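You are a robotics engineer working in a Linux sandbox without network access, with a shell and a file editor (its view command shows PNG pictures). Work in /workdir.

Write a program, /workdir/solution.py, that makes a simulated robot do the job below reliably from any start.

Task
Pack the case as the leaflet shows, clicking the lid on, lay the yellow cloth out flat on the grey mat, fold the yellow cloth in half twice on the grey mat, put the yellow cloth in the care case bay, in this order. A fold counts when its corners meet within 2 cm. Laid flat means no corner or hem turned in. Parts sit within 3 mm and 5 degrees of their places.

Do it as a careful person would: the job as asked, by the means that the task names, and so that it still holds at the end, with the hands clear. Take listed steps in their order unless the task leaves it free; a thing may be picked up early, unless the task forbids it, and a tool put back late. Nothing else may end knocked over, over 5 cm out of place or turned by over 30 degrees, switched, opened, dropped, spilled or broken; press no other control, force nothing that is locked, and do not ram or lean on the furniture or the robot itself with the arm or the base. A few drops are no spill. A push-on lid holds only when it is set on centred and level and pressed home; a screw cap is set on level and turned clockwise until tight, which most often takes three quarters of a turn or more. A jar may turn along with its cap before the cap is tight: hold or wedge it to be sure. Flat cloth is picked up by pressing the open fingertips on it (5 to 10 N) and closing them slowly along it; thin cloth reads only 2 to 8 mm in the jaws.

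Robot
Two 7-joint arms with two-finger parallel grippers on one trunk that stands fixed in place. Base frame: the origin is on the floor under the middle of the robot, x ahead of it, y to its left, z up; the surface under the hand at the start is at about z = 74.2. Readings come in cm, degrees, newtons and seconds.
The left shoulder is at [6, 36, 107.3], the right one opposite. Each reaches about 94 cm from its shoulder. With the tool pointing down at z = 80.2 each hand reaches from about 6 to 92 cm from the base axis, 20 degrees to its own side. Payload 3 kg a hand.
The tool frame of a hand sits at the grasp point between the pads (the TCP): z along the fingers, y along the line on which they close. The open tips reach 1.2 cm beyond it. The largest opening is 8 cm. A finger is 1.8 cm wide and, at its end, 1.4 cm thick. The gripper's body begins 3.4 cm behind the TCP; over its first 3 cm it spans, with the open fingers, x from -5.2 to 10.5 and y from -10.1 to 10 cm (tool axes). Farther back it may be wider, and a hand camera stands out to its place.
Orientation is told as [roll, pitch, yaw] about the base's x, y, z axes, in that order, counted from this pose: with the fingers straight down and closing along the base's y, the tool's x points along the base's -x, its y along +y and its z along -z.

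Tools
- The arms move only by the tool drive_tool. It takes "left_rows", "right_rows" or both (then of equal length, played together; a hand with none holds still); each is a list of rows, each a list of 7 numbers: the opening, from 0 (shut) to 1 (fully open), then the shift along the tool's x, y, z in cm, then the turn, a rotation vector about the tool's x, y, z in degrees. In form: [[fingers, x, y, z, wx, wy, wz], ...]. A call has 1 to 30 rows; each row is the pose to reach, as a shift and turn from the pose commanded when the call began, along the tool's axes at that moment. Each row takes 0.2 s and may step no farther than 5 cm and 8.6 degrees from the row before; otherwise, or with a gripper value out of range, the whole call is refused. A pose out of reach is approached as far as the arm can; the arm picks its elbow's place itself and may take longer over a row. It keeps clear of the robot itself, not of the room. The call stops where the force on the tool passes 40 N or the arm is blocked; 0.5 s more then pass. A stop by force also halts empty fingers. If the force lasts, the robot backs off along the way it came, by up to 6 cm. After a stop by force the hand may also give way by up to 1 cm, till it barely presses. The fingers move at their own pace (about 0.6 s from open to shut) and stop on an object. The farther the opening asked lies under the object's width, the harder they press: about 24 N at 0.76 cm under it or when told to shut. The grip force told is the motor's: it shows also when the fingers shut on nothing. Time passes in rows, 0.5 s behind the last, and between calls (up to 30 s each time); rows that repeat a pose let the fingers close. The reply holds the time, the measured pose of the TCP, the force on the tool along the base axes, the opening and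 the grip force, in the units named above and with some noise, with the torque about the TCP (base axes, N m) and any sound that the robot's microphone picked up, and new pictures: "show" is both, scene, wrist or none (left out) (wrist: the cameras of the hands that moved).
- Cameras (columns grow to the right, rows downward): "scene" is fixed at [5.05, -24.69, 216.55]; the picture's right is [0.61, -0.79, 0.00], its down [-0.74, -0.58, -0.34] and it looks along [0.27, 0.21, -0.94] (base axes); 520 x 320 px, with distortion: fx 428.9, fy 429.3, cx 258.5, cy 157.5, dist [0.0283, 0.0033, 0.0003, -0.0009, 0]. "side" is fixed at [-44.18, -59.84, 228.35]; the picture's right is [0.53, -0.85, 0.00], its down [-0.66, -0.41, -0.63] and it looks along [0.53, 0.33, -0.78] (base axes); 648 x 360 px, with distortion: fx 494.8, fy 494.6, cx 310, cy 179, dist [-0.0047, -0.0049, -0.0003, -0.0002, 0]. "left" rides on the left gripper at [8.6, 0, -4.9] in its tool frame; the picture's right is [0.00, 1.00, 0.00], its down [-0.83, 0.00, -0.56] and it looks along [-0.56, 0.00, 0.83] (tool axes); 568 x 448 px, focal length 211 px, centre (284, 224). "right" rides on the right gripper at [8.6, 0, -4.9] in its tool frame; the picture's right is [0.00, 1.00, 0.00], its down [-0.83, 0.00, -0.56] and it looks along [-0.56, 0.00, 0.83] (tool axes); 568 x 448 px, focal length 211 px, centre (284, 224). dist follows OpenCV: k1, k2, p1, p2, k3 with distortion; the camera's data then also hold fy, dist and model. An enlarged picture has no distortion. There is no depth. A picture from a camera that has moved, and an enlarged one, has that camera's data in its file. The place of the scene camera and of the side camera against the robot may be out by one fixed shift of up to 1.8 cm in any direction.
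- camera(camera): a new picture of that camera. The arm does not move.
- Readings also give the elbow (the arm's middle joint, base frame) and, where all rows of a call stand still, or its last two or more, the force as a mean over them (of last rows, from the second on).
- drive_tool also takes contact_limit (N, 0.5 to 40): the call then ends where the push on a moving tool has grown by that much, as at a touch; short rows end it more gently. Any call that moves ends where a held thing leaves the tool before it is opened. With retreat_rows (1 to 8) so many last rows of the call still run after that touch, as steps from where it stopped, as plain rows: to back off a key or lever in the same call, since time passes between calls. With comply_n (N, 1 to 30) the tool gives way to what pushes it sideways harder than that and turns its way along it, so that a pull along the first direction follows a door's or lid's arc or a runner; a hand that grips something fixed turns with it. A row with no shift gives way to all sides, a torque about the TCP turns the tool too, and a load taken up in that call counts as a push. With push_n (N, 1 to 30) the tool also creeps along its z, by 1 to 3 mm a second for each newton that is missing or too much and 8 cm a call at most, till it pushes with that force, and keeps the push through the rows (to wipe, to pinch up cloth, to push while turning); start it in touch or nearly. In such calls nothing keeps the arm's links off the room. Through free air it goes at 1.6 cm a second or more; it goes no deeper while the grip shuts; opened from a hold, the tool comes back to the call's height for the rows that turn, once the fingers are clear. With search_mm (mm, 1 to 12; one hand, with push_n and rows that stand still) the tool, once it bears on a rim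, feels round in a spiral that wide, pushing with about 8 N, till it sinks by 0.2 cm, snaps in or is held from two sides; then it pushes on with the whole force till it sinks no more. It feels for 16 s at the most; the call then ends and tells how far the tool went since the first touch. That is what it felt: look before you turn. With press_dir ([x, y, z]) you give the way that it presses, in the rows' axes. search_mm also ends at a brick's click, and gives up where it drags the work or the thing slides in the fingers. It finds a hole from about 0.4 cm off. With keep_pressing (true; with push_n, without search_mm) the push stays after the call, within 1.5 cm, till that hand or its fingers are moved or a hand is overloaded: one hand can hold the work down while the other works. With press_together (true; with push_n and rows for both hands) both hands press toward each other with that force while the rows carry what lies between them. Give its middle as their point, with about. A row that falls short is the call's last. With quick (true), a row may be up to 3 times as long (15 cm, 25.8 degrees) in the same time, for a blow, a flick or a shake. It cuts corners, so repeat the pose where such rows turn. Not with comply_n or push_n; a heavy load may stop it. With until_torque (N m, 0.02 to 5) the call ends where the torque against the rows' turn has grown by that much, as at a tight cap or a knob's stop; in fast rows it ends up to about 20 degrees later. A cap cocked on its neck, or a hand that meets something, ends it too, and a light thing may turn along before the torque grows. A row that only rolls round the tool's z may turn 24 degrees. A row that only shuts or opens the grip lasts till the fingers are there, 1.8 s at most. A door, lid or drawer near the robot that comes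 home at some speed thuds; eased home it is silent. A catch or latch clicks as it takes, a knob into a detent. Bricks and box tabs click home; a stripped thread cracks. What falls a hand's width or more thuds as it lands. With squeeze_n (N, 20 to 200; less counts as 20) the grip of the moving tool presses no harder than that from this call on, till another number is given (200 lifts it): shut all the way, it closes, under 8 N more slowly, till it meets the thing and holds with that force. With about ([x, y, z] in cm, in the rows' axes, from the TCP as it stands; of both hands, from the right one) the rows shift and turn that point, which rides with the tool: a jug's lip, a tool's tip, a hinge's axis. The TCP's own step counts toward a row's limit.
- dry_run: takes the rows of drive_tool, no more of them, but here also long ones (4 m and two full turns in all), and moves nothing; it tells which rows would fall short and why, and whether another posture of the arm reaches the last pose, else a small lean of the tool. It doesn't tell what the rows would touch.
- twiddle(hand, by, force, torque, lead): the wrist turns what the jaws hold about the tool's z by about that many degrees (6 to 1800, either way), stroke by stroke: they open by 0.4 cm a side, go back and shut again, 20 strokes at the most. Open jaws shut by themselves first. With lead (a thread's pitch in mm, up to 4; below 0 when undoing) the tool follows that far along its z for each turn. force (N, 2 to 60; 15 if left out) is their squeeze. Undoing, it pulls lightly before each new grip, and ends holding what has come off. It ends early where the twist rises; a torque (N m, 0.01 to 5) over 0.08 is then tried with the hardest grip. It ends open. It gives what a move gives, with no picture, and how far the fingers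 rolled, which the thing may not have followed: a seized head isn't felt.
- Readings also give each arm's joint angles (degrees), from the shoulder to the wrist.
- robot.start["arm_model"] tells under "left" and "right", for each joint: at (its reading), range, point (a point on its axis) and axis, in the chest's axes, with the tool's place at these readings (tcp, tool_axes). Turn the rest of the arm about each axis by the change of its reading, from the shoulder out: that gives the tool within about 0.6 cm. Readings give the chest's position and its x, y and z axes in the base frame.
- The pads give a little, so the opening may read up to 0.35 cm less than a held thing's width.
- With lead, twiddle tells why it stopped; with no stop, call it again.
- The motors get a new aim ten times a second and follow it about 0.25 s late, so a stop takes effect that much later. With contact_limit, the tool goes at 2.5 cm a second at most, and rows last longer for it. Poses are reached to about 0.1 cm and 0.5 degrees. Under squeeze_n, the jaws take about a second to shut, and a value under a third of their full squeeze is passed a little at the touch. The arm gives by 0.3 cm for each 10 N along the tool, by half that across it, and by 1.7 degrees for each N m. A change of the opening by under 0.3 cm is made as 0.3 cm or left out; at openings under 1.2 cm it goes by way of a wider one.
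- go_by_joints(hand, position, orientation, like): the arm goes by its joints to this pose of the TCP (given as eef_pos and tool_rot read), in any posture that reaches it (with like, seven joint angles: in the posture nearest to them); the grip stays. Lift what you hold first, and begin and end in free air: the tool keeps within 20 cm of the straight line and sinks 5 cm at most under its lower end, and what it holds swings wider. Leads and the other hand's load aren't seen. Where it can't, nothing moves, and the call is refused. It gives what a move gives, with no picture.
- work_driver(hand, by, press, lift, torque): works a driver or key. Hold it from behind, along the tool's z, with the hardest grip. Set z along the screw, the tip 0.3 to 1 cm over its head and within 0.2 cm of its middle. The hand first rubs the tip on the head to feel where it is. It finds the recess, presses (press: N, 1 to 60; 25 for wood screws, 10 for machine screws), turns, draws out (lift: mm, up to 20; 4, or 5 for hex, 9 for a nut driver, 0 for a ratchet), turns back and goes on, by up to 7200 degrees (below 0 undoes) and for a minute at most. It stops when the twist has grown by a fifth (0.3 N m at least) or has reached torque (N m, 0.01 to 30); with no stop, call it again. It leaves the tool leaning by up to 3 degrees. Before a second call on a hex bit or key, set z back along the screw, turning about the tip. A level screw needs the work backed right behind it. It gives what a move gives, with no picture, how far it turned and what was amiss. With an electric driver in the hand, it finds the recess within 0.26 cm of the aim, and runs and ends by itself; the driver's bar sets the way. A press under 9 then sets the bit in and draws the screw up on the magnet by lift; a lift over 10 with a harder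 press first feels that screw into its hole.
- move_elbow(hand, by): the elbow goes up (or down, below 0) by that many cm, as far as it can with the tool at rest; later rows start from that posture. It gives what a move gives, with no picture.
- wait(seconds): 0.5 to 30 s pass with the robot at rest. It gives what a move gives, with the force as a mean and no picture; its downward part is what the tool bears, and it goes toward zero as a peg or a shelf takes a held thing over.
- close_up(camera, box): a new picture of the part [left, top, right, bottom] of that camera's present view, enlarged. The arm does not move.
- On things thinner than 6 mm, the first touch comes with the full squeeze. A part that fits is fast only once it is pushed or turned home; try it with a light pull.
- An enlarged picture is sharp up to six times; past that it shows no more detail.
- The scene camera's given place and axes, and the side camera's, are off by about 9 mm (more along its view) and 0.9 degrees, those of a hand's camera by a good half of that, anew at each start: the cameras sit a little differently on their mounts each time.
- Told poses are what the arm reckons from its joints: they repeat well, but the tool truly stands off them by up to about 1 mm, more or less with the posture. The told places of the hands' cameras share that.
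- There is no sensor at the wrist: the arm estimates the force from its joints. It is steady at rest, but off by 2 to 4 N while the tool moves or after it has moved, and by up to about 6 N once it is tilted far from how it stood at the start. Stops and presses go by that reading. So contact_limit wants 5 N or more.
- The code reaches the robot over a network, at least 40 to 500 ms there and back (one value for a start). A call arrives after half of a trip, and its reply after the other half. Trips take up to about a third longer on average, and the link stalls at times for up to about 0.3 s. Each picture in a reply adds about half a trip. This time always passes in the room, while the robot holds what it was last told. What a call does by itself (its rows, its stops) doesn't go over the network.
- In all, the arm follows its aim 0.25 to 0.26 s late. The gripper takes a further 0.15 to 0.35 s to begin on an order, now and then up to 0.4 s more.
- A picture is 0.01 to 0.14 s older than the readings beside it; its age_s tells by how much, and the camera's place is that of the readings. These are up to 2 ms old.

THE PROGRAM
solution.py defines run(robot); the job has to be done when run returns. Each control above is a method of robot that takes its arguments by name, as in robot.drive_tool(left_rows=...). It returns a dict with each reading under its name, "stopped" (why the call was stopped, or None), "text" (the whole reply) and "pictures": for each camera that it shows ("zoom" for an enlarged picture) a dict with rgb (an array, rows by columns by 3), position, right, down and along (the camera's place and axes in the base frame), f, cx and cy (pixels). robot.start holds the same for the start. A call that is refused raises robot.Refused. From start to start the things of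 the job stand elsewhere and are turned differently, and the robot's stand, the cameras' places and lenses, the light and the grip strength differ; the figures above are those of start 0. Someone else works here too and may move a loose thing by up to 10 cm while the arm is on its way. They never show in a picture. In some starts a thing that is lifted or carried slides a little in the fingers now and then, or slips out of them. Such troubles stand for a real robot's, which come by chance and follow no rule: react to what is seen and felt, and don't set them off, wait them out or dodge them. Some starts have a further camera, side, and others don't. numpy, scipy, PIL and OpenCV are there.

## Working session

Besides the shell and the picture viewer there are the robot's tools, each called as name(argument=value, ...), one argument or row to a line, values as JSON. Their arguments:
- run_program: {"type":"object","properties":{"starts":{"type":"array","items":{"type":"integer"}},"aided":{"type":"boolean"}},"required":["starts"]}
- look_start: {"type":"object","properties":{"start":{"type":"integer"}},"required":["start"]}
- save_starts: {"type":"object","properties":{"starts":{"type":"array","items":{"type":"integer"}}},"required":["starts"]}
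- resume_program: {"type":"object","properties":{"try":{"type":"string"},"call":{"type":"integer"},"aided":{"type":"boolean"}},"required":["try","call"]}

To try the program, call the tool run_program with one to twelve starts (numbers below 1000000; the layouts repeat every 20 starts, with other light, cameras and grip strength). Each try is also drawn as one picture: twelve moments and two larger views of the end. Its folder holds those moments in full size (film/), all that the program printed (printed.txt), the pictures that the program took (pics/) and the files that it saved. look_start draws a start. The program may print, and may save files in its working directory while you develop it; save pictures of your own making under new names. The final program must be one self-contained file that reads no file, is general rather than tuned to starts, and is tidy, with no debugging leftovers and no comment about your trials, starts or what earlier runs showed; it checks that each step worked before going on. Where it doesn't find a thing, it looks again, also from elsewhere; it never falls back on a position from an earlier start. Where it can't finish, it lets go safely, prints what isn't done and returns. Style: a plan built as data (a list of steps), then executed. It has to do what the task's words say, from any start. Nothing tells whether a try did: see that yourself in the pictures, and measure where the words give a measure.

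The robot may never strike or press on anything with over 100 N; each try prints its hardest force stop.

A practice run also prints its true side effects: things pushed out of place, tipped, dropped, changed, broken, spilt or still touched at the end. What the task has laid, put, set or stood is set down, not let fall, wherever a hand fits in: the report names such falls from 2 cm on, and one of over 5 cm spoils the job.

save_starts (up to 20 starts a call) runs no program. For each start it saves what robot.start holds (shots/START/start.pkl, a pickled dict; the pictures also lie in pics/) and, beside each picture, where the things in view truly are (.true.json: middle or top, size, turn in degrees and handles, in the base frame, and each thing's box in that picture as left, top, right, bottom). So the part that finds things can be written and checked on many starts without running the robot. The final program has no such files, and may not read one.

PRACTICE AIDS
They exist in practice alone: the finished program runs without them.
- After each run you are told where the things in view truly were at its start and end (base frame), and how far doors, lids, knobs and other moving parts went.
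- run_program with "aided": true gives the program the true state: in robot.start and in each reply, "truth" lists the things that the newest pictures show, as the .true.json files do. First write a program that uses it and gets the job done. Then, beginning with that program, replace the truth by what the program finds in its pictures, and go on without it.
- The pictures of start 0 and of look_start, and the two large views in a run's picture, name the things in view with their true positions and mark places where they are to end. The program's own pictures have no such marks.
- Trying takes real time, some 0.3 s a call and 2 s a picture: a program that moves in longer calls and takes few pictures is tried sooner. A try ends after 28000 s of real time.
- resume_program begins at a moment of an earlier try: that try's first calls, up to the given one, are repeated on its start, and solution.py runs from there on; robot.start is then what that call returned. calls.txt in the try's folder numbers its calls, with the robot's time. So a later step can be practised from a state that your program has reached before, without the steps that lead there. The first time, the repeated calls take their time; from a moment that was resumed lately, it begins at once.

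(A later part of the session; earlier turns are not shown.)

```bash
cd /workdir; for s in 64 66 71 72 77 85; do echo "== $s"; awk '/FLAT/{on=1} on{print} /TROUBLE/{on=0}' runs/103_start$s/log.txt | grep -E 'pinch|bared|laid|hung|excess|measure \[|toppled|TROUBLE|towed|press' | awk '/bared/{on=1} on{print}' | cut -c1-220; done
```

```text
== 64
 895.5 1860    bared 0.00 0.00 [[36.2,-3.2,0.6],[65.6,-3.4,0.1],[65.6,-3.8,0.1],[36.4,-3.7,0.1]] 0.52 1.7 {12:0.4,03:0.7}
 900.5 1870 press ('l', array([ 50.2 ,  -5.67, -90.68,   0.  ]), array([-0.01, -0.  ,  0.21]), np.float64(4.8))
 904.9 1882    bared 1.33 0.71 [[36.6,-3.6,0.7],[65.3,-3.9,0.3],[65.6,-3.8,0.2],[36.4,-3.7,0.1]] 0.52 1.2 {12:0.3,03:0.6}
 926.5 1914 press ('l', array([ 50.22,  -3.96, -90.68, -28.  ]), array([ 0.04, -0.2 ,  0.14]), np.float64(3.7)) ('r', array([ 50.02, -18.37,  89.35,  -8.  ]), array([ 0.  , -0.01,  0.02]), np.float64(4.1))
 937.9 1972 pinch [('left', 0.48), ('right', 0.2)]
 937.9 1972    pinched [[39.3,-4.0,0.6],[63.1,-4.5,0.2],[62.9,-4.1,0.1],[39.6,-3.7,0.1]] 0.43 3.1 {12:0.5,03:0.7}
 944.1 2003    hung [[32.4,0.3,5.1],[34.9,-2.2,1.9],[34.9,-1.8,1.9],[33.0,0.2,4.9]] 0.08 18.0 {01:4.8,02:4.6,12:0.4,03:0.6,13:4.3,23:4.1}
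 948.7 2028    laid [[43.9,-0.1,0.9],[42.0,-1.5,0.1],[41.4,-1.6,0.1],[43.8,0.0,0.2]] 0.24 3.5 {01:2.5,02:3.0,12:0.6,03:0.7,13:2.3,23:2.9}
 953.1 2045    toppled [[46.5,0.3,0.9],[44.0,-1.6,0.1],[43.6,-1.7,0.1],[46.5,0.3,0.1]] 0.26 3.7 {01:3.2,02:3.6,12:0.4,03:0.8,13:3.1,23:3.5}
 985.9 2090 measure [[46.5,0.3,0.9],[44.0,-1.6,0.1],[43.6,-1.7,0.1],[46.5,0.3,0.2]] 0.27 1.9 {01:3.2,02:3.6,12:0.4,03:0.7,13:3.1,23:3.5}
 985.9 2090    excess [1.29 1.26] 0.88
 985.9 2090 TROUBLE fold the cloth in half again the corners of the cloth do not meet
== 66
 786.9 1268    bared 0.00 0.00 [[41.6,11.3,1.2],[41.7,11.4,0.6],[71.2,11.8,0.1],[70.6,11.7,0.3]] 0.51 1.2 {01:0.6,23:0.6}
 792.5 1276 press ('l', array([ 55.72,   9.3 , -90.95,   0.  ]), array([0.02, 0.02, 0.29]), np.float64(3.9))
 797.4 1285    bared 1.33 0.69 [[41.8,11.0,1.0],[41.7,11.4,0.8],[71.2,11.8,0.1],[70.2,11.3,0.2]] 0.52 1.2 {01:0.5,23:1.1}
 822.7 1304 press ('l', array([ 55.76,  11.47, -90.95, -28.  ]), array([ 0.04, -0.21,  0.16]), np.float64(4.7)) ('r', array([55.72, -3.  , 90.  , -8.  ]), array([0.04, 0.12, 0.02]), np.float64(2.9))
 832.8 1341 pinch [('left', 0.32), ('right', 0.21)]
 832.8 1341    pinched [[43.4,9.4,1.0],[43.7,10.3,0.8],[68.7,11.6,0.1],[65.6,11.5,0.3]] 0.42 3.4 {01:1.0,23:3.1}
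 839.4 1367    hung [[36.9,13.7,3.7],[37.6,13.8,3.1],[39.5,16.1,2.6],[42.1,13.7,8.1]] 0.11 18.1 {01:0.9,02:3.7,12:3.0}
 844.1 1389    laid [[47.7,13.4,0.8],[47.4,13.8,0.4],[47.4,15.4,0.1],[56.4,12.1,0.1]] 0.24 3.8 {01:0.6,02:2.1,12:1.6}
 848.9 1409    toppled [[50.2,14.8,0.8],[49.8,15.2,0.4],[49.7,16.5,0.1],[57.1,12.3,0.1]] 0.25 3.8 {01:0.7,02:1.9,12:1.3}
 880.6 1452 measure [[50.1,14.8,0.8],[49.8,15.1,0.5],[49.7,16.5,0.1],[57.1,12.3,0.1]] 0.26 3.3 {01:0.5,02:1.9,12:1.5}
 880.6 1452    excess [0.53 0.61] 0.95
 888.2 1463 measure [[50.1,14.8,0.8],[49.8,15.1,0.5],[49.7,16.5,0.1],[57.1,12.3,0.1]] 0.26 3.3 {01:0.5,02:1.9,12:1.5}
 888.2 1463    excess [0.6  0.54] 0.95
 897.8 1483 press ('r', array([63.53,  9.03, 90.11,  0.  ]), array([ 0.05, -0.03,  0.32]), np.float64(3.2))
 904.4 1505 pinch [('right', 0.0)]
 904.4 1505    pinched [[49.6,15.1,0.6],[49.2,15.3,0.2],[49.4,16.7,0.1],[57.3,12.6,0.1]] 0.25 3.5 {01:0.6,02:1.7,12:1.4}
 913.1 1521 measure [[49.6,15.0,0.6],[49.2,15.3,0.3],[49.4,16.7,0.1],[57.3,12.6,0.1]] 0.26 2.9 {01:0.6,02:1.8,12:1.4}
 913.1 1521    excess [0.27 0.83] 0.91
 913.1 1521 TROUBLE put the cloth in the bay the corners of the cloth do not meet
== 71
 791.2 1269    bared 0.00 0.00 [[60.9,-8.1,0.1],[31.4,-8.8,0.4],[31.3,-8.2,0.6],[60.4,-8.1,0.7]] 0.53 0.8 {12:0.6,03:0.8}
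 796.1 1280 press ('l', array([ 45.63, -10.39, -90.  ,   0.  ]), array([ 0.01, -0.01,  0.2 ]), np.float64(3.2))
 800.5 1292    bared 1.33 0.98 [[60.9,-8.1,0.2],[31.4,-8.8,0.5],[31.8,-8.4,0.5],[60.0,-8.3,0.7]] 0.52 1.3 {12:0.6,03:1.0}
 824.6 1310 press ('l', array([ 45.63,  -8.16, -90.  , -28.  ]), array([ 0.05, -0.09,  0.08]), np.float64(4.6)) ('r', array([ 45.43, -22.72,  89.03,  -8.  ]), array([ 0.01, -0.05,  0.03]), np.float64(1.5))
 838.9 1371 pinch [('left', 0.35), ('right', 0.38)]
 838.9 1371    pinched [[59.4,-8.1,0.1],[34.8,-8.5,0.6],[34.8,-8.4,0.7],[60.0,-9.2,0.5]] 0.44 3.0 {12:0.1,03:1.3}
 845.0 1418    hung [[34.3,-4.3,0.7],[32.6,-4.9,4.9],[32.6,-4.4,5.2],[35.0,-4.7,1.2]] 0.06 17.7 {01:4.6,02:4.8,12:0.6,03:0.9,13:4.4,23:4.7}
 849.4 1451    laid [[37.7,-3.9,0.6],[41.4,-4.3,0.8],[41.5,-4.1,0.9],[38.2,-4.2,0.1]] 0.26 2.9 {01:3.7,02:3.8,12:0.2,03:0.8,13:3.3,23:3.4}
 857.8 1479    toppled [[40.2,-2.5,0.6],[43.8,-3.3,0.8],[43.9,-3.1,0.9],[40.7,-2.8,0.1]] 0.29 2.6 {01:3.7,02:3.8,12:0.2,03:0.8,13:3.2,23:3.3}
 887.5 1519 measure [[40.3,-2.4,0.6],[43.8,-3.3,0.8],[44.0,-3.1,0.9],[40.8,-2.7,0.1]] 0.29 1.6 {01:3.6,02:3.8,12:0.3,03:0.8,13:3.1,23:3.3}
 887.5 1519    excess [1.86 0.29] 0.98
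 887.5 1519 TROUBLE fold the cloth in half again the corners of the cloth do not meet
== 72
 753.5 1476    bared 0.00 0.00 [[70.7,-8.6,0.1],[41.8,-8.4,0.5],[41.1,-7.9,0.4],[70.4,-8.5,0.6]] 0.53 1.7 {12:0.9,03:0.6}
 758.5 1486 press ('l', array([ 55.32, -10.33, -90.15,   0.  ]), array([-0.03, -0.02,  0.29]), np.float64(4.3))
 763.0 1496    bared 1.33 0.36 [[70.7,-8.6,0.1],[41.8,-8.5,0.5],[41.5,-8.3,0.6],[70.2,-9.1,0.6]] 0.52 0.8 {12:0.4,03:0.9}
 768.1 1510 press ('l', array([ 55.3 , -11.22, -90.15,   0.  ]), array([ 0.04, -0.03,  0.25]), np.float64(4.9))
 772.2 1525    bared 0.72 0.44 [[70.7,-8.6,0.1],[41.9,-8.5,0.5],[41.5,-8.3,0.6],[70.2,-9.1,0.5]] 0.52 0.9 {12:0.5,03:0.8}
 777.4 1541 press ('l', array([ 55.3 , -11.32, -90.15,   0.  ]), array([-0.01, -0.05,  0.29]), np.float64(3.7))
 781.5 1555    bared 0.64 0.43 [[70.7,-8.6,0.1],[41.9,-8.5,0.5],[41.5,-8.3,0.7],[70.2,-9.1,0.5]] 0.52 0.9 {12:0.5,03:0.8}
 803.4 1592 press ('l', array([ 55.3 ,  -8.54, -90.15, -28.  ]), array([ 0.02, -0.12,  0.21]), np.float64(2.0)) ('r', array([ 54.87, -23.08,  90.  ,  -8.  ]), array([-0.02,  0.11,  0.04]), np.float64(3.2))
 812.4 1643 pinch [('left', 0.32), ('right', 0.26)]
 812.4 1643    pinched [[68.9,-8.7,0.1],[44.4,-8.6,0.5],[44.2,-8.3,0.7],[68.7,-9.5,0.6]] 0.44 3.4 {12:0.4,03:1.0}
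 818.6 1676    hung [[38.6,-4.6,1.0],[37.6,-5.0,4.9],[36.5,-5.0,5.3],[39.5,-4.6,2.2]] 0.07 18.2 {01:4.0,02:4.8,12:1.2,03:1.5,13:3.3,23:4.3}
 823.2 1700    laid [[45.9,-4.9,0.2],[49.4,-5.1,1.0],[49.6,-4.5,1.1],[47.2,-4.5,0.1]] 0.26 3.6 {01:3.6,02:3.8,12:0.6,03:1.4,13:2.5,23:2.6}
 827.7 1717    toppled [[48.0,-5.2,0.4],[51.7,-5.4,1.0],[51.8,-4.7,1.2],[49.3,-4.7,0.1]] 0.27 3.2 {01:3.8,02:3.9,12:0.7,03:1.4,13:2.7,23:2.7}
 859.5 1752 measure [[48.0,-5.2,0.4],[51.7,-5.4,1.0],[51.8,-4.8,1.3],[49.3,-4.7,0.1]] 0.29 1.8 {01:3.8,02:3.9,12:0.7,03:1.4,13:2.7,23:2.8}
 859.5 1752    excess [2.31 0.3 ] 0.97
 859.5 1752 TROUBLE fold the cloth in half again the corners of the cloth do not meet
== 77
 921.2 2044    bared 0.00 0.00 [[46.5,-8.6,0.1],[75.1,-8.8,0.4],[75.6,-8.5,0.5],[46.5,-8.2,0.7]] 0.52 1.2 {12:0.6,03:0.7}
 927.1 2060 press ('l', array([ 60.61, -10.63, -89.86,   0.  ]), array([0.04, 0.04, 0.23]), np.float64(3.5))
 931.8 2077    bared 1.33 1.04 [[46.5,-8.6,0.2],[75.1,-8.8,0.4],[75.2,-8.7,0.5],[46.8,-8.7,0.7]] 0.54 1.2 {12:0.2,03:0.6}
 955.5 2111 press ('l', array([ 60.6 ,  -8.35, -89.86, -28.  ]), array([0.04, 0.01, 0.31]), np.float64(2.6)) ('r', array([ 60.27, -22.99,  90.  ,  -8.  ]), array([-0.03,  0.05,  0.02]), np.float64(4.1))
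 965.8 2150 pinch [('left', 0.27), ('right', 0.22)]
 965.8 2150    pinched [[50.6,-6.3,0.2],[72.9,-9.0,0.4],[73.3,-9.2,0.5],[50.8,-6.4,0.6]] 0.42 3.6 {12:0.5,03:0.5}
 972.1 2178    hung [[42.8,-2.4,5.8],[45.2,-5.5,3.3],[45.8,-4.7,3.6],[42.4,-2.6,6.1]] 0.09 17.9 {01:4.6,02:4.4,12:1.0,03:0.5,13:4.9,23:4.7}
 976.8 2200    laid [[54.8,-2.1,0.2],[52.7,-5.0,0.1],[53.7,-4.1,0.1],[55.1,-2.2,0.6]] 0.24 3.1 {01:3.6,02:2.3,12:1.3,03:0.5,13:3.7,23:2.4}
 981.1 2224    toppled [[56.9,-2.4,0.2],[54.8,-5.0,0.1],[55.8,-4.1,0.1],[57.3,-2.4,0.7]] 0.25 2.8 {01:3.3,02:2.0,12:1.3,03:0.6,13:3.7,23:2.3}
1015.2 2283 measure [[56.8,-2.4,0.2],[54.8,-5.0,0.1],[55.8,-4.1,0.1],[57.1,-2.5,0.8]] 0.26 2.4 {01:3.3,02:2.0,12:1.3,03:0.7,13:3.5,23:2.2}
1015.2 2283    excess [0.67 1.41] 0.91
1015.2 2283 TROUBLE fold the cloth in half again the corners of the cloth do not meet
== 85
 843.8 1529    bared 0.00 0.00 [[46.4,6.3,0.2],[75.5,6.3,0.5],[75.6,6.3,1.8],[46.5,6.5,1.0]] 0.53 1.8 {12:1.3,03:0.8}
 849.2 1540 press ('l', array([ 60.81,   4.19, -90.  ,   0.  ]), array([-0.08, -0.03,  0.21]), np.float64(4.7))
 853.8 1553    bared 1.33 0.74 [[46.4,6.3,0.3],[75.5,6.3,0.4],[75.3,6.2,1.8],[46.9,6.2,0.8]] 0.53 1.8 {12:1.4,03:0.7}
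 885.5 1586 press ('l', array([ 60.81,   6.35, -90.  , -28.  ]), array([ 0.01, -0.15,  0.14]), np.float64(2.9)) ('r', array([60.69, -8.17, 90.67, -8.  ]), array([0.06, 0.03, 0.04]), np.float64(4.4))
 895.7 1632 pinch [('left', 0.55), ('right', 0.2)]
 895.7 1632    pinched [[49.1,5.7,0.3],[73.5,5.8,0.4],[73.3,5.7,1.9],[49.2,5.5,0.6]] 0.43 3.4 {12:1.5,03:0.4}
 902.2 1667    hung [[43.3,9.0,3.3],[44.6,9.7,2.9],[46.5,8.5,3.7],[42.6,9.0,4.2]] 0.1 18.5 {01:1.5,02:3.3,12:2.4,03:1.1,13:2.5,23:4.0}
 906.9 1688    laid [[53.4,9.4,0.4],[53.4,9.3,0.1],[55.1,6.2,0.1],[53.7,9.5,1.2]] 0.23 3.7 {01:0.3,02:3.6,12:3.5,03:0.9,13:1.2,23:3.7}
 912.7 1711    toppled [[55.8,9.3,0.6],[55.9,9.2,0.1],[57.5,6.2,0.1],[56.1,9.4,1.2]] 0.24 3.4 {01:0.5,02:3.6,12:3.4,03:0.7,13:1.1,23:3.7}
 947.4 1742 measure [[55.7,9.3,0.6],[55.9,9.2,0.1],[57.5,6.2,0.1],[56.0,9.3,1.3]] 0.24 3.1 {01:0.5,02:3.6,12:3.4,03:0.8,13:1.2,23:3.6}
 947.4 1742    excess [0.24 0.31] 0.95
 954.9 1751 measure [[55.7,9.3,0.6],[55.9,9.2,0.1],[57.5,6.2,0.1],[56.0,9.3,1.3]] 0.24 3.1 {01:0.5,02:3.6,12:3.4,03:0.8,13:1.2,23:3.6}
 954.9 1751    excess [0.3  0.31] 0.95
 964.2 1776 press ('r', array([69.23,  4.24, 89.31,  0.  ]), array([-0.01,  0.05,  0.16]), np.float64(4.9))
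 970.5 1807 pinch [('right', 0.41)]
 970.5 1807    pinched [[54.9,9.2,0.2],[55.0,9.1,0.1],[57.1,6.0,0.1],[54.9,9.1,1.2]] 0.23 3.6 {01:0.2,02:3.9,12:3.7,03:1.0,13:1.1,23:4.0}
 977.4 1851    towed [[80.9,2.4,0.2],[80.8,2.6,-0.1],[77.5,3.5,0.1],[81.3,2.4,0.9]] 0.24 3.7 {01:0.4,02:3.6,12:3.4,03:0.8,13:1.1,23:4.0}
 982.9 1887    towed [[62.9,-5.2,0.5],[62.8,-4.9,0.1],[59.5,-5.2,0.1],[62.9,-5.2,1.4]] 0.23 4.3 {01:0.5,02:3.4,12:3.3,03:0.9,13:1.3,23:3.6}
 988.4 1915    towed [[60.8,-28.8,1.1],[60.6,-28.4,0.5],[60.4,-28.7,0.5],[60.6,-28.8,1.5]] 0.24 3.8 {01:0.7,02:0.7,12:0.4,03:0.4,13:1.1,23:1.0}
 992.3 1931    toppled [[60.7,-30.4,1.1],[60.5,-30.0,0.5],[60.4,-30.3,0.5],[60.5,-30.4,1.6]] 0.24 3.6 {01:0.7,02:0.7,12:0.3,03:0.5,13:1.2,23:1.1}
 997.3 1946 measure [[60.7,-30.3,1.1],[60.5,-30.0,0.5],[60.4,-30.3,0.5],[60.5,-30.3,1.6]] 0.25 3.3 {01:0.7,02:0.7,12:0.3,03:0.5,13:1.1,23:1.1}
 997.3 1946    excess [0.44 0.22] 0.95
```

```bash
cd /workdir; for s in runs/083_start*; do echo "== $s"; awk '/FLAT/{on=1} on{print} /TROUBLE/{on=0}' $s/log.txt | grep -E 'pinch|laid|hung|excess|measure \[|toppled|TROUBLE|STATE' | awk '/laid/{n++} n>=1{print}' | cut -c1-200 | tail -n +3 | head -24; done | head -230
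```

```text
== runs/083_start21
== runs/083_start22
 593.0 1149    excess [0.45 0.28] 0.98
 593.0 1149 STATE [[36.2,1.9,0.4],[36.7,1.7,0.1],[66.0,1.7,0.1],[65.6,1.8,0.8]] 0.51 0.9 {01:0.6,23:0.8}
 641.7 1262 pinch [('left', 0.47), ('right', 0.0)]
 641.7 1262    pinched [[38.3,2.2,0.4],[39.0,2.6,0.1],[63.6,2.9,0.1],[63.4,2.3,0.8]] 0.48 2.6 {01:0.9,23:0.9}
 700.3 1356 pinch [('left', 0.47), ('right', 0.22)]
 700.3 1356    pinched [[38.2,0.5,0.4],[38.6,1.4,0.1],[63.5,1.4,0.1],[63.6,0.1,0.7]] 0.42 3.2 {01:1.0,23:1.4}
 706.7 1373    hung [[35.4,1.5,4.4],[37.1,2.5,3.6],[38.1,3.1,3.4],[39.0,2.6,4.6]] 0.08 18.9 {01:2.1,02:3.3,12:1.2,03:3.8,13:2.1,23:1.6}
 711.8 1391    laid [[42.6,1.8,0.7],[42.4,2.3,0.2],[42.6,2.9,0.2],[43.9,2.6,0.1]] 0.23 3.2 {01:0.7,02:1.2,12:0.6,03:1.6,13:1.5,23:1.3}
 716.5 1410    toppled [[44.2,1.9,0.7],[43.9,2.2,0.3],[44.0,2.8,0.2],[45.1,2.6,0.1]] 0.24 3.5 {01:0.6,02:1.0,12:0.6,03:1.3,13:1.3,23:1.1}
 727.2 1430 measure [[44.3,1.9,0.7],[43.9,2.2,0.3],[44.0,2.8,0.2],[45.1,2.6,0.1]] 0.27 2.1 {01:0.6,02:1.1,12:0.6,03:1.2,13:1.3,23:1.1}
 727.2 1430    excess [0.8 0.4] 0.95
 747.9 1468 measure [[45.6,1.0,0.9],[45.3,0.9,0.3],[45.4,1.5,0.2],[46.4,1.8,0.1]] 0.26 2.1 {01:0.7,02:0.9,12:0.6,03:1.4,13:1.4,23:1.0}
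 747.9 1468    excess [0.78 0.18] 0.94
 747.9 1468 STATE [[45.6,1.0,0.9],[45.3,0.9,0.3],[45.4,1.5,0.2],[46.4,1.8,0.1]] 0.26 2.1 {01:0.7,02:0.9,12:0.6,03:1.4,13:1.4,23:1.0}
 755.9 1477 measure [[45.6,1.0,0.9],[45.3,0.9,0.3],[45.4,1.5,0.2],[46.4,1.8,0.1]] 0.26 2.1 {01:0.7,02:0.9,12:0.6,03:1.4,13:1.4,23:1.0}
 755.9 1477    excess [0.76 0.22] 0.94
 772.8 1524 pinch [('right', 0.0)]
 772.8 1524    pinched [[48.8,4.4,0.7],[44.7,1.3,0.2],[44.8,1.8,0.2],[46.0,1.9,0.1]] 0.27 2.3 {01:5.2,02:4.8,12:0.5,03:3.8,13:1.4,23:1.2}
 779.5 1536 measure [[48.8,4.4,0.7],[44.7,1.3,0.2],[44.8,1.8,0.2],[46.0,1.9,0.1]] 0.27 2.2 {01:5.2,02:4.8,12:0.5,03:3.8,13:1.4,23:1.2}
 779.5 1536    excess [1.32 2.19] 0.84
 779.5 1536 TROUBLE put the cloth in the bay the corners of the cloth do not meet
== runs/083_start23
 803.2 1833    excess [0.96 0.13] 0.97
 803.2 1833 STATE [[75.8,11.0,0.1],[46.5,11.2,0.4],[45.8,12.0,0.7],[75.4,11.9,0.1]] 0.52 1.7 {12:1.1,03:1.0}
 862.4 1973 pinch [('left', 0.1), ('right', 0.32)]
 862.4 1973    pinched [[75.3,9.2,0.1],[47.1,10.9,0.6],[46.8,11.1,0.8],[74.8,9.0,0.2]] 0.48 2.4 {12:0.4,03:0.5}
 867.1 1993 TROUBLE fold the cloth in half again the cloth slipped out of the fingers
== runs/083_start24
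 759.2 1589    excess [0.5 0.2] 0.99
 759.2 1589 STATE [[65.5,-3.3,0.4],[65.7,-3.4,0.4],[36.0,-3.2,0.1],[36.5,-3.7,0.7]] 0.53 1.2 {01:0.2,23:0.9}
 808.7 1694 pinch [('left', 0.53), ('right', 0.16)]
 808.7 1694    pinched [[63.3,-4.4,0.7],[63.7,-3.7,0.8],[38.2,-3.0,0.1],[38.1,-4.7,0.7]] 0.45 2.6 {01:0.8,23:1.8}
 815.0 1720    hung [[39.3,-2.8,4.3],[39.6,-2.5,3.8],[37.0,-2.5,3.7],[36.6,-3.6,4.4]] 0.1 18.6 {01:0.7,02:2.4,12:2.6,03:2.8,13:3.3,23:1.4}
 819.4 1742    laid [[44.7,-2.0,0.1],[42.8,-2.1,0.1],[42.5,-1.4,0.1],[42.9,-2.6,0.8]] 0.25 3.3 {01:1.9,02:2.3,12:0.8,03:2.0,13:0.9,23:1.4}
 823.0 1762    toppled [[45.3,-1.9,0.1],[44.1,-1.8,0.1],[43.9,-1.2,0.1],[44.3,-2.4,0.9]] 0.24 3.0 {01:1.2,02:1.6,12:0.6,03:1.4,13:1.0,23:1.5}
 833.9 1782 measure [[45.3,-1.9,0.1],[44.0,-1.8,0.1],[43.9,-1.2,0.1],[44.3,-2.4,0.9]] 0.26 2.4 {01:1.3,02:1.6,12:0.6,03:1.4,13:1.0,23:1.5}
 833.9 1782    excess [0.53 0.29] 0.96
 853.3 1814 measure [[44.6,-1.4,0.1],[44.4,-1.9,0.1],[44.3,-1.9,0.2],[44.5,-3.0,1.0]] 0.26 2.4 {01:0.5,02:0.6,12:0.1,03:1.8,13:1.4,23:1.4}
 853.3 1814    excess [0.27 0.43] 0.96
 853.3 1814 STATE [[44.6,-1.4,0.1],[44.4,-1.9,0.1],[44.3,-1.9,0.2],[44.5,-3.0,1.0]] 0.26 2.4 {01:0.5,02:0.6,12:0.1,03:1.8,13:1.4,23:1.4}
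 860.4 1825 measure [[44.6,-1.4,0.1],[44.4,-1.9,0.1],[44.3,-1.9,0.2],[44.5,-3.0,1.0]] 0.26 2.4 {01:0.5,02:0.6,12:0.1,03:1.8,13:1.4,23:1.4}
 860.4 1825    excess [0.34 0.39] 0.96
 876.1 1873 pinch [('right', 0.37)]
 876.1 1873    pinched [[44.3,-1.5,0.1],[43.8,-2.0,0.1],[43.6,-2.1,0.1],[43.8,-3.1,1.0]] 0.23 3.1 {01:0.7,02:0.9,12:0.2,03:1.9,13:1.4,23:1.4}
 897.1 1980    toppled [[52.3,-38.2,0.5],[52.0,-38.1,0.5],[52.1,-38.0,0.6],[51.1,-38.1,1.3]] 0.24 3.3 {01:0.3,02:0.3,12:0.2,03:1.4,13:1.2,23:1.2}
 902.4 1995 measure [[52.3,-38.2,0.5],[52.0,-38.1,0.5],[52.1,-37.9,0.6],[51.1,-38.1,1.3]] 0.25 3.1 {01:0.3,02:0.4,12:0.2,03:1.4,13:1.2,23:1.2}
 902.4 1995    excess [0.19 0.37] 0.96
 902.4 1995 STATE [[52.3,-38.2,0.5],[52.0,-38.1,0.5],[52.1,-37.9,0.6],[51.1,-38.1,1.3]] 0.25 3.1 {01:0.3,02:0.4,12:0.2,03:1.4,13:1.2,23:1.2}
== runs/083_start26
1020.0 1853    excess [0.26 0.1 ] 0.99
1020.0 1853 STATE [[41.1,11.8,0.2],[70.7,11.6,0.2],[70.8,12.0,0.4],[41.6,11.2,0.4]] 0.53 0.8 {12:0.5,03:0.8}
1072.3 1976 pinch [('left', 0.42), ('right', 0.32)]
1072.3 1976    pinched [[43.1,11.8,0.3],[68.5,11.6,0.2],[68.7,11.8,0.4],[43.4,10.6,0.2]] 0.45 3.0 {12:0.3,03:1.2}
1079.0 2007    hung [[41.8,13.7,3.6],[43.8,13.3,3.8],[44.1,13.5,3.9],[41.6,12.4,4.3]] 0.08 18.7 {01:2.0,02:2.3,12:0.4,03:1.5,13:2.4,23:2.8}
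1083.7 2030    laid [[47.0,13.6,0.3],[47.5,13.1,0.1],[48.4,13.8,0.1],[47.3,12.2,0.4]] 0.24 3.1 {01:0.7,02:1.4,12:1.1,03:1.4,13:1.0,23:2.0}
1088.0 2041    toppled [[48.7,13.8,0.4],[49.0,13.4,0.1],[49.6,13.9,0.1],[49.0,12.4,0.5]] 0.25 2.7 {01:0.6,02:1.0,12:0.8,03:1.4,13:1.1,23:1.7}
1099.3 2051 measure [[48.7,13.8,0.4],[49.0,13.4,0.1],[49.6,13.9,0.1],[49.0,12.4,0.4]] 0.27 1.8 {01:0.6,02:1.0,12:0.8,03:1.4,13:1.0,23:1.6}
1099.3 2051    excess [0.29 0.24] 0.99
1121.1 2081 measure [[49.2,13.3,0.4],[49.4,13.1,0.1],[50.8,13.3,0.1],[49.6,12.3,0.4]] 0.27 1.3 {01:0.4,02:1.6,12:1.4,03:1.1,13:0.9,23:1.6}
1121.1 2081    excess [0.3 0.2] 0.99
1121.1 2081 STATE [[49.2,13.3,0.4],[49.4,13.1,0.1],[50.8,13.3,0.1],[49.6,12.3,0.4]] 0.27 1.3 {01:0.4,02:1.6,12:1.4,03:1.1,13:0.9,23:1.6}
1129.2 2091 measure [[49.2,13.3,0.4],[49.4,13.1,0.1],[50.8,13.3,0.1],[49.6,12.3,0.4]] 0.27 1.3 {01:0.4,02:1.6,12:1.4,03:1.1,13:0.9,23:1.6}
1129.2 2091    excess [0.39 0.18] 0.98
1146.8 2143 pinch [('right', 0.46)]
1146.8 2143    pinched [[48.7,13.4,0.2],[49.1,13.2,0.1],[50.7,13.4,0.1],[49.1,12.4,0.3]] 0.23 3.1 {01:0.5,02:2.0,12:1.6,03:1.1,13:0.8,23:1.9}
1168.5 2256    toppled [[56.9,-22.1,0.8],[56.7,-22.4,0.5],[56.9,-22.8,0.5],[56.0,-22.5,0.9]] 0.25 3.1 {01:0.5,02:0.8,12:0.4,03:1.0,13:0.8,23:1.0}
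1174.3 2275 measure [[56.9,-22.1,0.8],[56.7,-22.4,0.5],[56.9,-22.8,0.5],[56.0,-22.5,0.9]] 0.26 1.9 {01:0.5,02:0.8,12:0.4,03:1.0,13:0.8,23:1.0}
1174.3 2275    excess [0.33 0.42] 0.98
1174.3 2275 STATE [[56.9,-22.1,0.8],[56.7,-22.4,0.5],[56.9,-22.8,0.5],[56.0,-22.5,0.9]] 0.26 1.9 {01:0.5,02:0.8,12:0.4,03:1.0,13:0.8,23:1.0}
== runs/083_start28
== runs/083_start30
 698.1 1284    excess [0.51 0.33] 0.98
 698.1 1284 STATE [[40.8,11.3,0.1],[41.8,11.4,1.1],[70.5,11.6,0.9],[70.6,11.5,0.9]] 0.52 1.4 {01:1.4,23:0.1}
 750.6 1345 pinch [('left', 0.48), ('right', 0.33)]
 750.6 1345    pinched [[42.8,11.4,0.1],[43.2,10.3,1.0],[68.3,11.0,0.7],[68.3,11.6,0.9]] 0.46 3.1 {01:1.5,23:0.6}
 757.2 1373    hung [[41.8,13.6,3.8],[40.6,12.5,5.0],[44.0,13.0,4.8],[44.6,13.2,4.3]] 0.07 19.1 {01:2.0,02:2.5,12:3.4,03:2.9,13:4.1,23:0.8}
 761.7 1400    laid [[47.2,13.8,0.1],[47.9,13.0,1.3],[49.0,13.5,0.1],[47.7,13.4,0.1]] 0.24 3.3 {01:1.6,02:1.8,12:1.7,03:0.6,13:1.3,23:1.3}
 767.0 1423    toppled [[48.7,13.9,0.2],[49.5,13.1,1.4],[50.0,13.6,0.1],[49.1,13.6,0.1]] 0.25 3.0 {01:1.6,02:1.3,12:1.5,03:0.5,13:1.4,23:0.9}
 778.5 1438 measure [[48.7,13.9,0.2],[49.5,13.0,1.4],[50.0,13.6,0.1],[49.1,13.6,0.1]] 0.27 1.7 {01:1.7,02:1.3,12:1.5,03:0.5,13:1.5,23:0.9}
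 778.5 1438    excess [0.56 0.4 ] 0.98
 799.2 1474 measure [[49.6,12.7,0.4],[50.2,12.1,1.4],[50.0,13.6,0.1],[49.7,12.8,0.1]] 0.27 1.4 {01:1.3,02:1.0,12:2.0,03:0.3,13:1.6,23:0.9}
 799.2 1474    excess [0.32 1.04] 0.95
 799.2 1474 STATE [[49.6,12.7,0.4],[50.2,12.1,1.4],[50.0,13.6,0.1],[49.7,12.8,0.1]] 0.27 1.4 {01:1.3,02:1.0,12:2.0,03:0.3,13:1.6,23:0.9}
 806.5 1482 measure [[49.6,12.7,0.4],[50.2,12.1,1.4],[50.0,13.6,0.1],[49.7,12.8,0.1]] 0.27 1.4 {01:1.3,02:1.0,12:2.0,03:0.3,13:1.6,23:0.9}
 806.5 1482    excess [0.4  1.02] 0.95
 822.5 1525 pinch [('right', 0.18)]
 822.5 1525    pinched [[48.4,12.5,0.7],[50.6,11.6,1.4],[49.3,13.5,0.1],[48.7,12.8,0.1]] 0.24 3.2 {01:2.5,02:1.5,12:2.6,03:0.7,13:2.6,23:0.9}
 843.4 1633    toppled [[52.5,-19.6,3.6],[55.0,-22.2,1.5],[54.0,-19.6,2.1],[53.5,-19.6,3.4]] 0.27 3.6 {01:4.2,02:2.1,12:2.8,03:1.0,13:3.6,23:1.4}
 848.8 1645 measure [[52.5,-19.6,3.6],[55.0,-22.2,1.5],[54.0,-19.6,2.1],[53.5,-19.6,3.3]] 0.27 3.6 {01:4.2,02:2.1,12:2.8,03:1.0,13:3.5,23:1.3}
 848.8 1645    excess [0.11 2.6 ] 0.9
 848.8 1645 TROUBLE put the cloth in the bay the corners of the cloth do not meet
== runs/083_start31
 841.5 1518    excess [0.74 0.25] 0.97
 841.5 1518 STATE [[31.4,-8.3,0.1],[60.7,-8.4,0.1],[61.0,-8.6,0.1],[31.7,-8.8,0.1]] 0.51 1.5 {12:0.4,03:0.6}
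 900.3 1633 pinch [('left', 0.24), ('right', 0.0)]
 900.3 1633    pinched [[33.2,-7.9,0.1],[58.1,-6.9,0.2],[58.7,-6.4,0.1],[33.3,-8.1,0.1]] 0.48 2.6 {12:0.8,03:0.2}
 972.3 1800 pinch [('left', 0.36), ('right', 0.0)]
 972.3 1800    pinched [[32.9,-9.5,0.2],[57.0,-6.0,0.2],[56.4,-4.5,0.4],[32.9,-9.5,0.1]] 0.47 3.0 {12:1.6,03:0.1}
 982.6 1832 TROUBLE fold the cloth in half again the strip could not be pinched
== runs/083_start34
 840.3 1584    excess [0.45 0.13] 0.98
 840.3 1584 STATE [[46.2,6.8,0.1],[76.0,6.9,0.1],[75.7,5.6,0.2],[46.5,6.2,0.1]] 0.52 1.7 {12:1.3,03:0.7}
 902.8 1717 pinch [('left', 0.31), ('right', 0.2)]
 902.8 1717    pinched [[48.1,6.7,0.1],[73.6,6.2,0.2],[73.3,5.8,0.1],[48.6,6.7,0.1]] 0.46 3.0 {12:0.5,03:0.5}
 909.6 1755    hung [[45.0,6.9,3.8],[48.3,8.2,4.4],[46.9,8.1,4.1],[45.5,8.4,3.8]] 0.08 18.7 {01:3.6,02:2.3,12:1.4,03:1.6,13:2.9,23:1.5}
 914.2 1778    laid [[50.3,8.0,0.1],[52.0,8.8,0.1],[51.2,8.1,0.1],[50.8,8.4,0.1]] 0.23 3.4 {01:1.9,02:0.9,12:1.1,03:0.6,13:1.3,23:0.5}
 919.3 1800    toppled [[51.8,8.6,0.2],[52.8,8.9,0.1],[52.2,8.3,0.1],[52.0,8.6,0.1]] 0.25 2.8 {01:1.0,02:0.5,12:0.8,03:0.2,13:0.9,23:0.4}
 930.5 1815 measure [[51.8,8.5,0.2],[52.8,8.9,0.1],[52.2,8.3,0.1],[51.9,8.6,0.1]] 0.27 2.0 {01:1.1,02:0.5,12:0.8,03:0.2,13:0.9,23:0.4}
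 930.5 1815    excess [0.37 0.24] 0.98
 952.2 1853 measure [[52.4,8.2,0.2],[53.0,8.9,0.1],[53.0,7.5,0.2],[52.6,8.1,0.1]] 0.27 1.4 {01:0.9,02:0.9,12:1.4,03:0.2,13:0.9,23:0.7}
 952.2 1853    excess [0.43 0.32] 0.97
 952.2 1853 STATE [[52.4,8.2,0.2],[53.0,8.9,0.1],[53.0,7.5,0.2],[52.6,8.1,0.1]] 0.27 1.4 {01:0.9,02:0.9,12:1.4,03:0.2,13:0.9,23:0.7}
 960.0 1864 measure [[52.4,8.2,0.2],[53.0,8.9,0.1],[53.0,7.5,0.2],[52.6,8.1,0.1]] 0.27 1.4 {01:0.9,02:0.9,12:1.4,03:0.2,13:0.9,23:0.7}
 960.0 1864    excess [0.39 0.4 ] 0.97
 977.3 1913 pinch [('right', 0.43)]
 977.3 1913    pinched [[51.9,8.5,0.1],[52.9,8.9,0.1],[52.7,7.7,0.2],[52.1,8.3,0.1]] 0.24 2.9 {01:1.1,02:1.1,12:1.2,03:0.3,13:1.0,23:0.9}
 998.4 2031    toppled [[62.6,-28.3,0.6],[62.5,-28.8,0.5],[61.7,-29.0,0.6],[62.3,-28.6,0.5]] 0.24 3.6 {01:0.5,02:1.1,12:0.8,03:0.4,13:0.3,23:0.7}
1004.1 2045 measure [[62.6,-28.4,0.6],[62.5,-28.8,0.5],[61.7,-29.0,0.6],[62.3,-28.6,0.5]] 0.25 2.0 {01:0.4,02:1.1,12:0.8,03:0.4,13:0.3,23:0.7}
1004.1 2045    excess [0.3 0.4] 0.99
1004.1 2045 STATE [[62.6,-28.4,0.6],[62.5,-28.8,0.5],[61.7,-29.0,0.6],[62.3,-28.6,0.5]] 0.25 2.0 {01:0.4,02:1.1,12:0.8,03:0.4,13:0.3,23:0.7}
== runs/083_start37
== runs/083_start45
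1197.8 2383    excess [0.7  0.19] 0.98
1197.8 2383 STATE [[46.2,6.6,0.9],[75.7,6.7,0.1],[76.3,6.0,0.3],[46.6,6.4,0.5]] 0.53 1.7 {12:0.9,03:0.6}
1263.0 2506 pinch [('left', 0.23), ('right', 0.0)]
1263.0 2506    pinched [[47.9,7.7,1.1],[73.2,6.2,0.2],[73.5,6.5,0.1],[48.4,7.4,0.7]] 0.46 2.5 {12:0.4,03:0.7}
1336.1 2626 pinch [('left', 0.27), ('right', 0.2)]
1336.1 2626    pinched [[50.3,9.0,1.3],[71.8,4.6,0.1],[71.2,6.8,0.3],[50.2,8.8,0.6]] 0.41 3.6 {12:2.3,03:0.7}
1343.0 2653    hung [[43.0,9.7,6.1],[46.2,5.6,6.2],[46.5,8.9,5.8],[44.3,9.2,5.7]] 0.11 19.3 {01:5.2,02:3.6,12:3.3,03:1.4,13:4.1,23:2.2}
1347.7 2672    laid [[53.0,11.4,0.7],[56.6,5.5,0.1],[55.0,8.6,0.1],[53.4,11.0,0.5]] 0.25 3.7 {02:3.5,12:3.5,03:0.6,23:2.9}
1353.2 2692    toppled [[53.4,10.7,0.6],[56.6,5.4,0.1],[54.9,8.4,0.1],[53.9,10.4,0.4]] 0.26 3.5 {02:2.8,12:3.4,03:0.6,13:5.7,23:2.3}
1364.5 2710 measure [[53.3,10.7,0.7],[56.6,5.4,0.1],[54.9,8.4,0.1],[53.9,10.4,0.4]] 0.27 3.2 {02:2.9,12:3.4,03:0.7,13:5.7,23:2.3}
1364.5 2710    excess [1.78 0.56] 0.91
1385.6 2742 measure [[53.5,10.2,1.3],[56.6,5.4,0.2],[55.1,8.0,0.1],[53.7,10.5,0.7]] 0.28 3.0 {01:5.8,02:3.0,12:3.0,03:0.7,13:5.9,23:2.9}
1385.6 2742    excess [1.78 0.64] 0.91
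1385.6 2742 STATE [[53.5,10.2,1.3],[56.6,5.4,0.2],[55.1,8.0,0.1],[53.7,10.5,0.7]] 0.28 3.0 {01:5.8,02:3.0,12:3.0,03:0.7,13:5.9,23:2.9}
1393.3 2751 measure [[53.5,10.2,1.3],[56.6,5.4,0.2],[55.1,8.0,0.1],[53.7,10.5,0.7]] 0.28 3.0 {01:5.8,02:3.0,12:3.0,03:0.7,13:5.9,23:2.9}
1393.3 2751    excess [1.75 0.62] 0.91
1410.9 2798 pinch [('right', 0.2)]
1410.9 2798    pinched [[54.6,11.0,1.0],[56.5,5.5,0.1],[54.8,8.2,0.1],[53.6,10.6,0.7]] 0.25 3.5 {01:5.9,02:2.9,12:3.2,03:1.1,13:5.9,23:2.7}
1432.0 2878    toppled [[65.6,-27.6,3.4],[60.5,-27.4,0.4],[61.9,-25.3,0.5],[63.5,-25.2,3.5]] 0.28 4.2 {01:5.9,02:5.2,12:2.5,03:3.2,13:4.8,23:3.4}
1437.7 2887 measure [[65.6,-27.6,3.4],[60.5,-27.4,0.5],[61.9,-25.3,0.5],[63.5,-25.2,3.5]] 0.28 4.2 {01:5.9,02:5.2,12:2.5,03:3.2,13:4.8,23:3.4}
1437.7 2887    excess [3.45 2.54] 0.8
1437.7 2887 TROUBLE put the cloth in the bay the corners of the cloth do not meet
== runs/083_start58
```

```bash
cd /workdir; cat > solution.py <<'E'
import time
def run(robot):
    print('begin',time.time())
    for k in range(4): robot.wait(seconds=3)
    print('end',time.time())
E
grep -n "lead\b" runs/083_start22/solution.py | head; ls runs | sed 's/_start.*//' | uniq -c | tail -24
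```

```text
2094:        lead = unit(near_left - far_left)  # the far half comes to lie lowest, and takes the longer way round the fold
2095:        hem, inward = outline.edge((near_left + far_left) / 2 + 0.3 * lead)
2096:        back, across = outline.edge(hem + CLOTH_SIDE / 2 * left_of(lead) + 0.15 * lead)
      1 080
      1 081
      1 082
     12 083
      6 084
      5 085
      3 086
      1 087
      1 088
      1 089
      1 090
      1 091
      1 092
      1 093
      1 094
      1 095
      1 096
      1 097
     12 098
      1 099
      1 100
      1 101
      1 102
     12 103
```

run_program(
  starts=[0],
  aided=true,
)

```text
start 0: the program ran to its end; ended at 15 s after 4 calls; force stops 0; side effects: none; picture: runs/104_start0/film.png
truly, at the start (base frame, cm): polish bottle middle [37.8, 37.2, 78.4], turned -79.0 degrees; wax tin middle [44.9, 41.0, 75.8], turned 169.0 degrees; rouge stick middle [46.4, 23.5, 77.0], turned -100.0 degrees; wax brush middle [54.3, 19.7, 77.8], turned 28.0 degrees; red lid middle [35.2, 18.0, 74.6], turned -126.0 degrees; yellow cloth middle [58.6, 31.5, 75.8], its own corners [[55.6, 42.4, 74.1], [55.5, 33.3, 74.1], [69.1, 23.7, 74.1], [48.5, 27.6, 74.1]], 30% lying open; grey mat top [51.0, -3.5, 74.2], turned -90.0 degrees; care case bay top [44.1, -36.0, 74.6], turned -90.0 degrees; pine care case middle [48.0, -36.0, 75.7], turned -90.0 degrees; leaflet middle [79.4, -28.9, 87.3], turned -107.0 degrees
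truly, at the end (base frame, cm): polish bottle middle [37.8, 37.2, 78.4], turned -79.0 degrees; wax tin middle [44.9, 41.0, 75.8], turned 169.0 degrees; rouge stick middle [46.4, 23.5, 77.0], turned -100.0 degrees; wax brush middle [54.3, 19.7, 77.8], turned 28.0 degrees; red lid middle [35.2, 18.0, 74.6], turned -126.0 degrees; yellow cloth middle [58.6, 31.5, 75.8], its own corners [[55.6, 42.4, 74.1], [55.5, 33.3, 74.1], [69.1, 23.7, 74.1], [48.5, 27.6, 74.1]], 30% lying open; grey mat top [51.0, -3.5, 74.2], turned -90.0 degrees; care case bay top [44.1, -36.0, 74.6], turned -90.0 degrees; pine care case middle [48.0, -36.0, 75.7], turned -90.0 degrees; leaflet middle [79.4, -28.9, 87.3], turned -107.0 degrees
begin 1798391280.8797736
end 1798391303.7696693
```

run_program(
  starts=[1],
  aided=true,
)

```text
start 1: the program ran to its end; ended at 15 s after 4 calls; force stops 0; side effects: none; picture: runs/105_start1/film.png
truly, at the start (base frame, cm): polish bottle middle [37.3, 26.9, 78.4], turned 141.0 degrees; wax tin middle [50.1, 24.1, 75.8], turned -174.0 degrees; rouge stick middle [46.9, 15.7, 77.0], turned 0.0 degrees; wax brush middle [57.0, 41.8, 77.8], turned -4.0 degrees; red lid middle [40.0, 19.2, 74.6], turned 136.0 degrees; yellow cloth middle [67.3, 26.6, 75.8], its own corners [[66.8, 38.0, 74.1], [64.7, 29.4, 74.6], [75.9, 17.9, 74.1], [64.2, 23.6, 74.1]], 26% lying open; grey mat top [56.0, -8.5, 74.2], turned -90.0 degrees; care case bay top [49.1, -41.0, 74.6], turned -90.0 degrees; pine care case middle [53.0, -41.0, 75.7], turned -90.0 degrees; leaflet middle [84.9, -26.7, 87.3], turned -100.0 degrees
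truly, at the end (base frame, cm): polish bottle middle [37.3, 26.9, 78.4], turned 141.0 degrees; wax tin middle [50.1, 24.1, 75.8], turned -174.0 degrees; rouge stick middle [46.9, 15.7, 77.0], turned 0.0 degrees; wax brush middle [57.0, 41.8, 77.8], turned -4.0 degrees; red lid middle [40.0, 19.2, 74.6], turned 136.0 degrees; yellow cloth middle [67.3, 26.6, 75.8], its own corners [[66.8, 38.0, 74.1], [64.7, 29.4, 74.6], [75.9, 17.9, 74.1], [64.2, 23.6, 74.1]], 26% lying open; grey mat top [56.0, -8.5, 74.2], turned -90.0 degrees; care case bay top [49.1, -41.0, 74.6], turned -90.0 degrees; pine care case middle [53.0, -41.0, 75.7], turned -90.0 degrees; leaflet middle [84.9, -26.7, 87.3], turned -100.0 degrees
begin 1798391365.8573253
end 1798391394.348375
```

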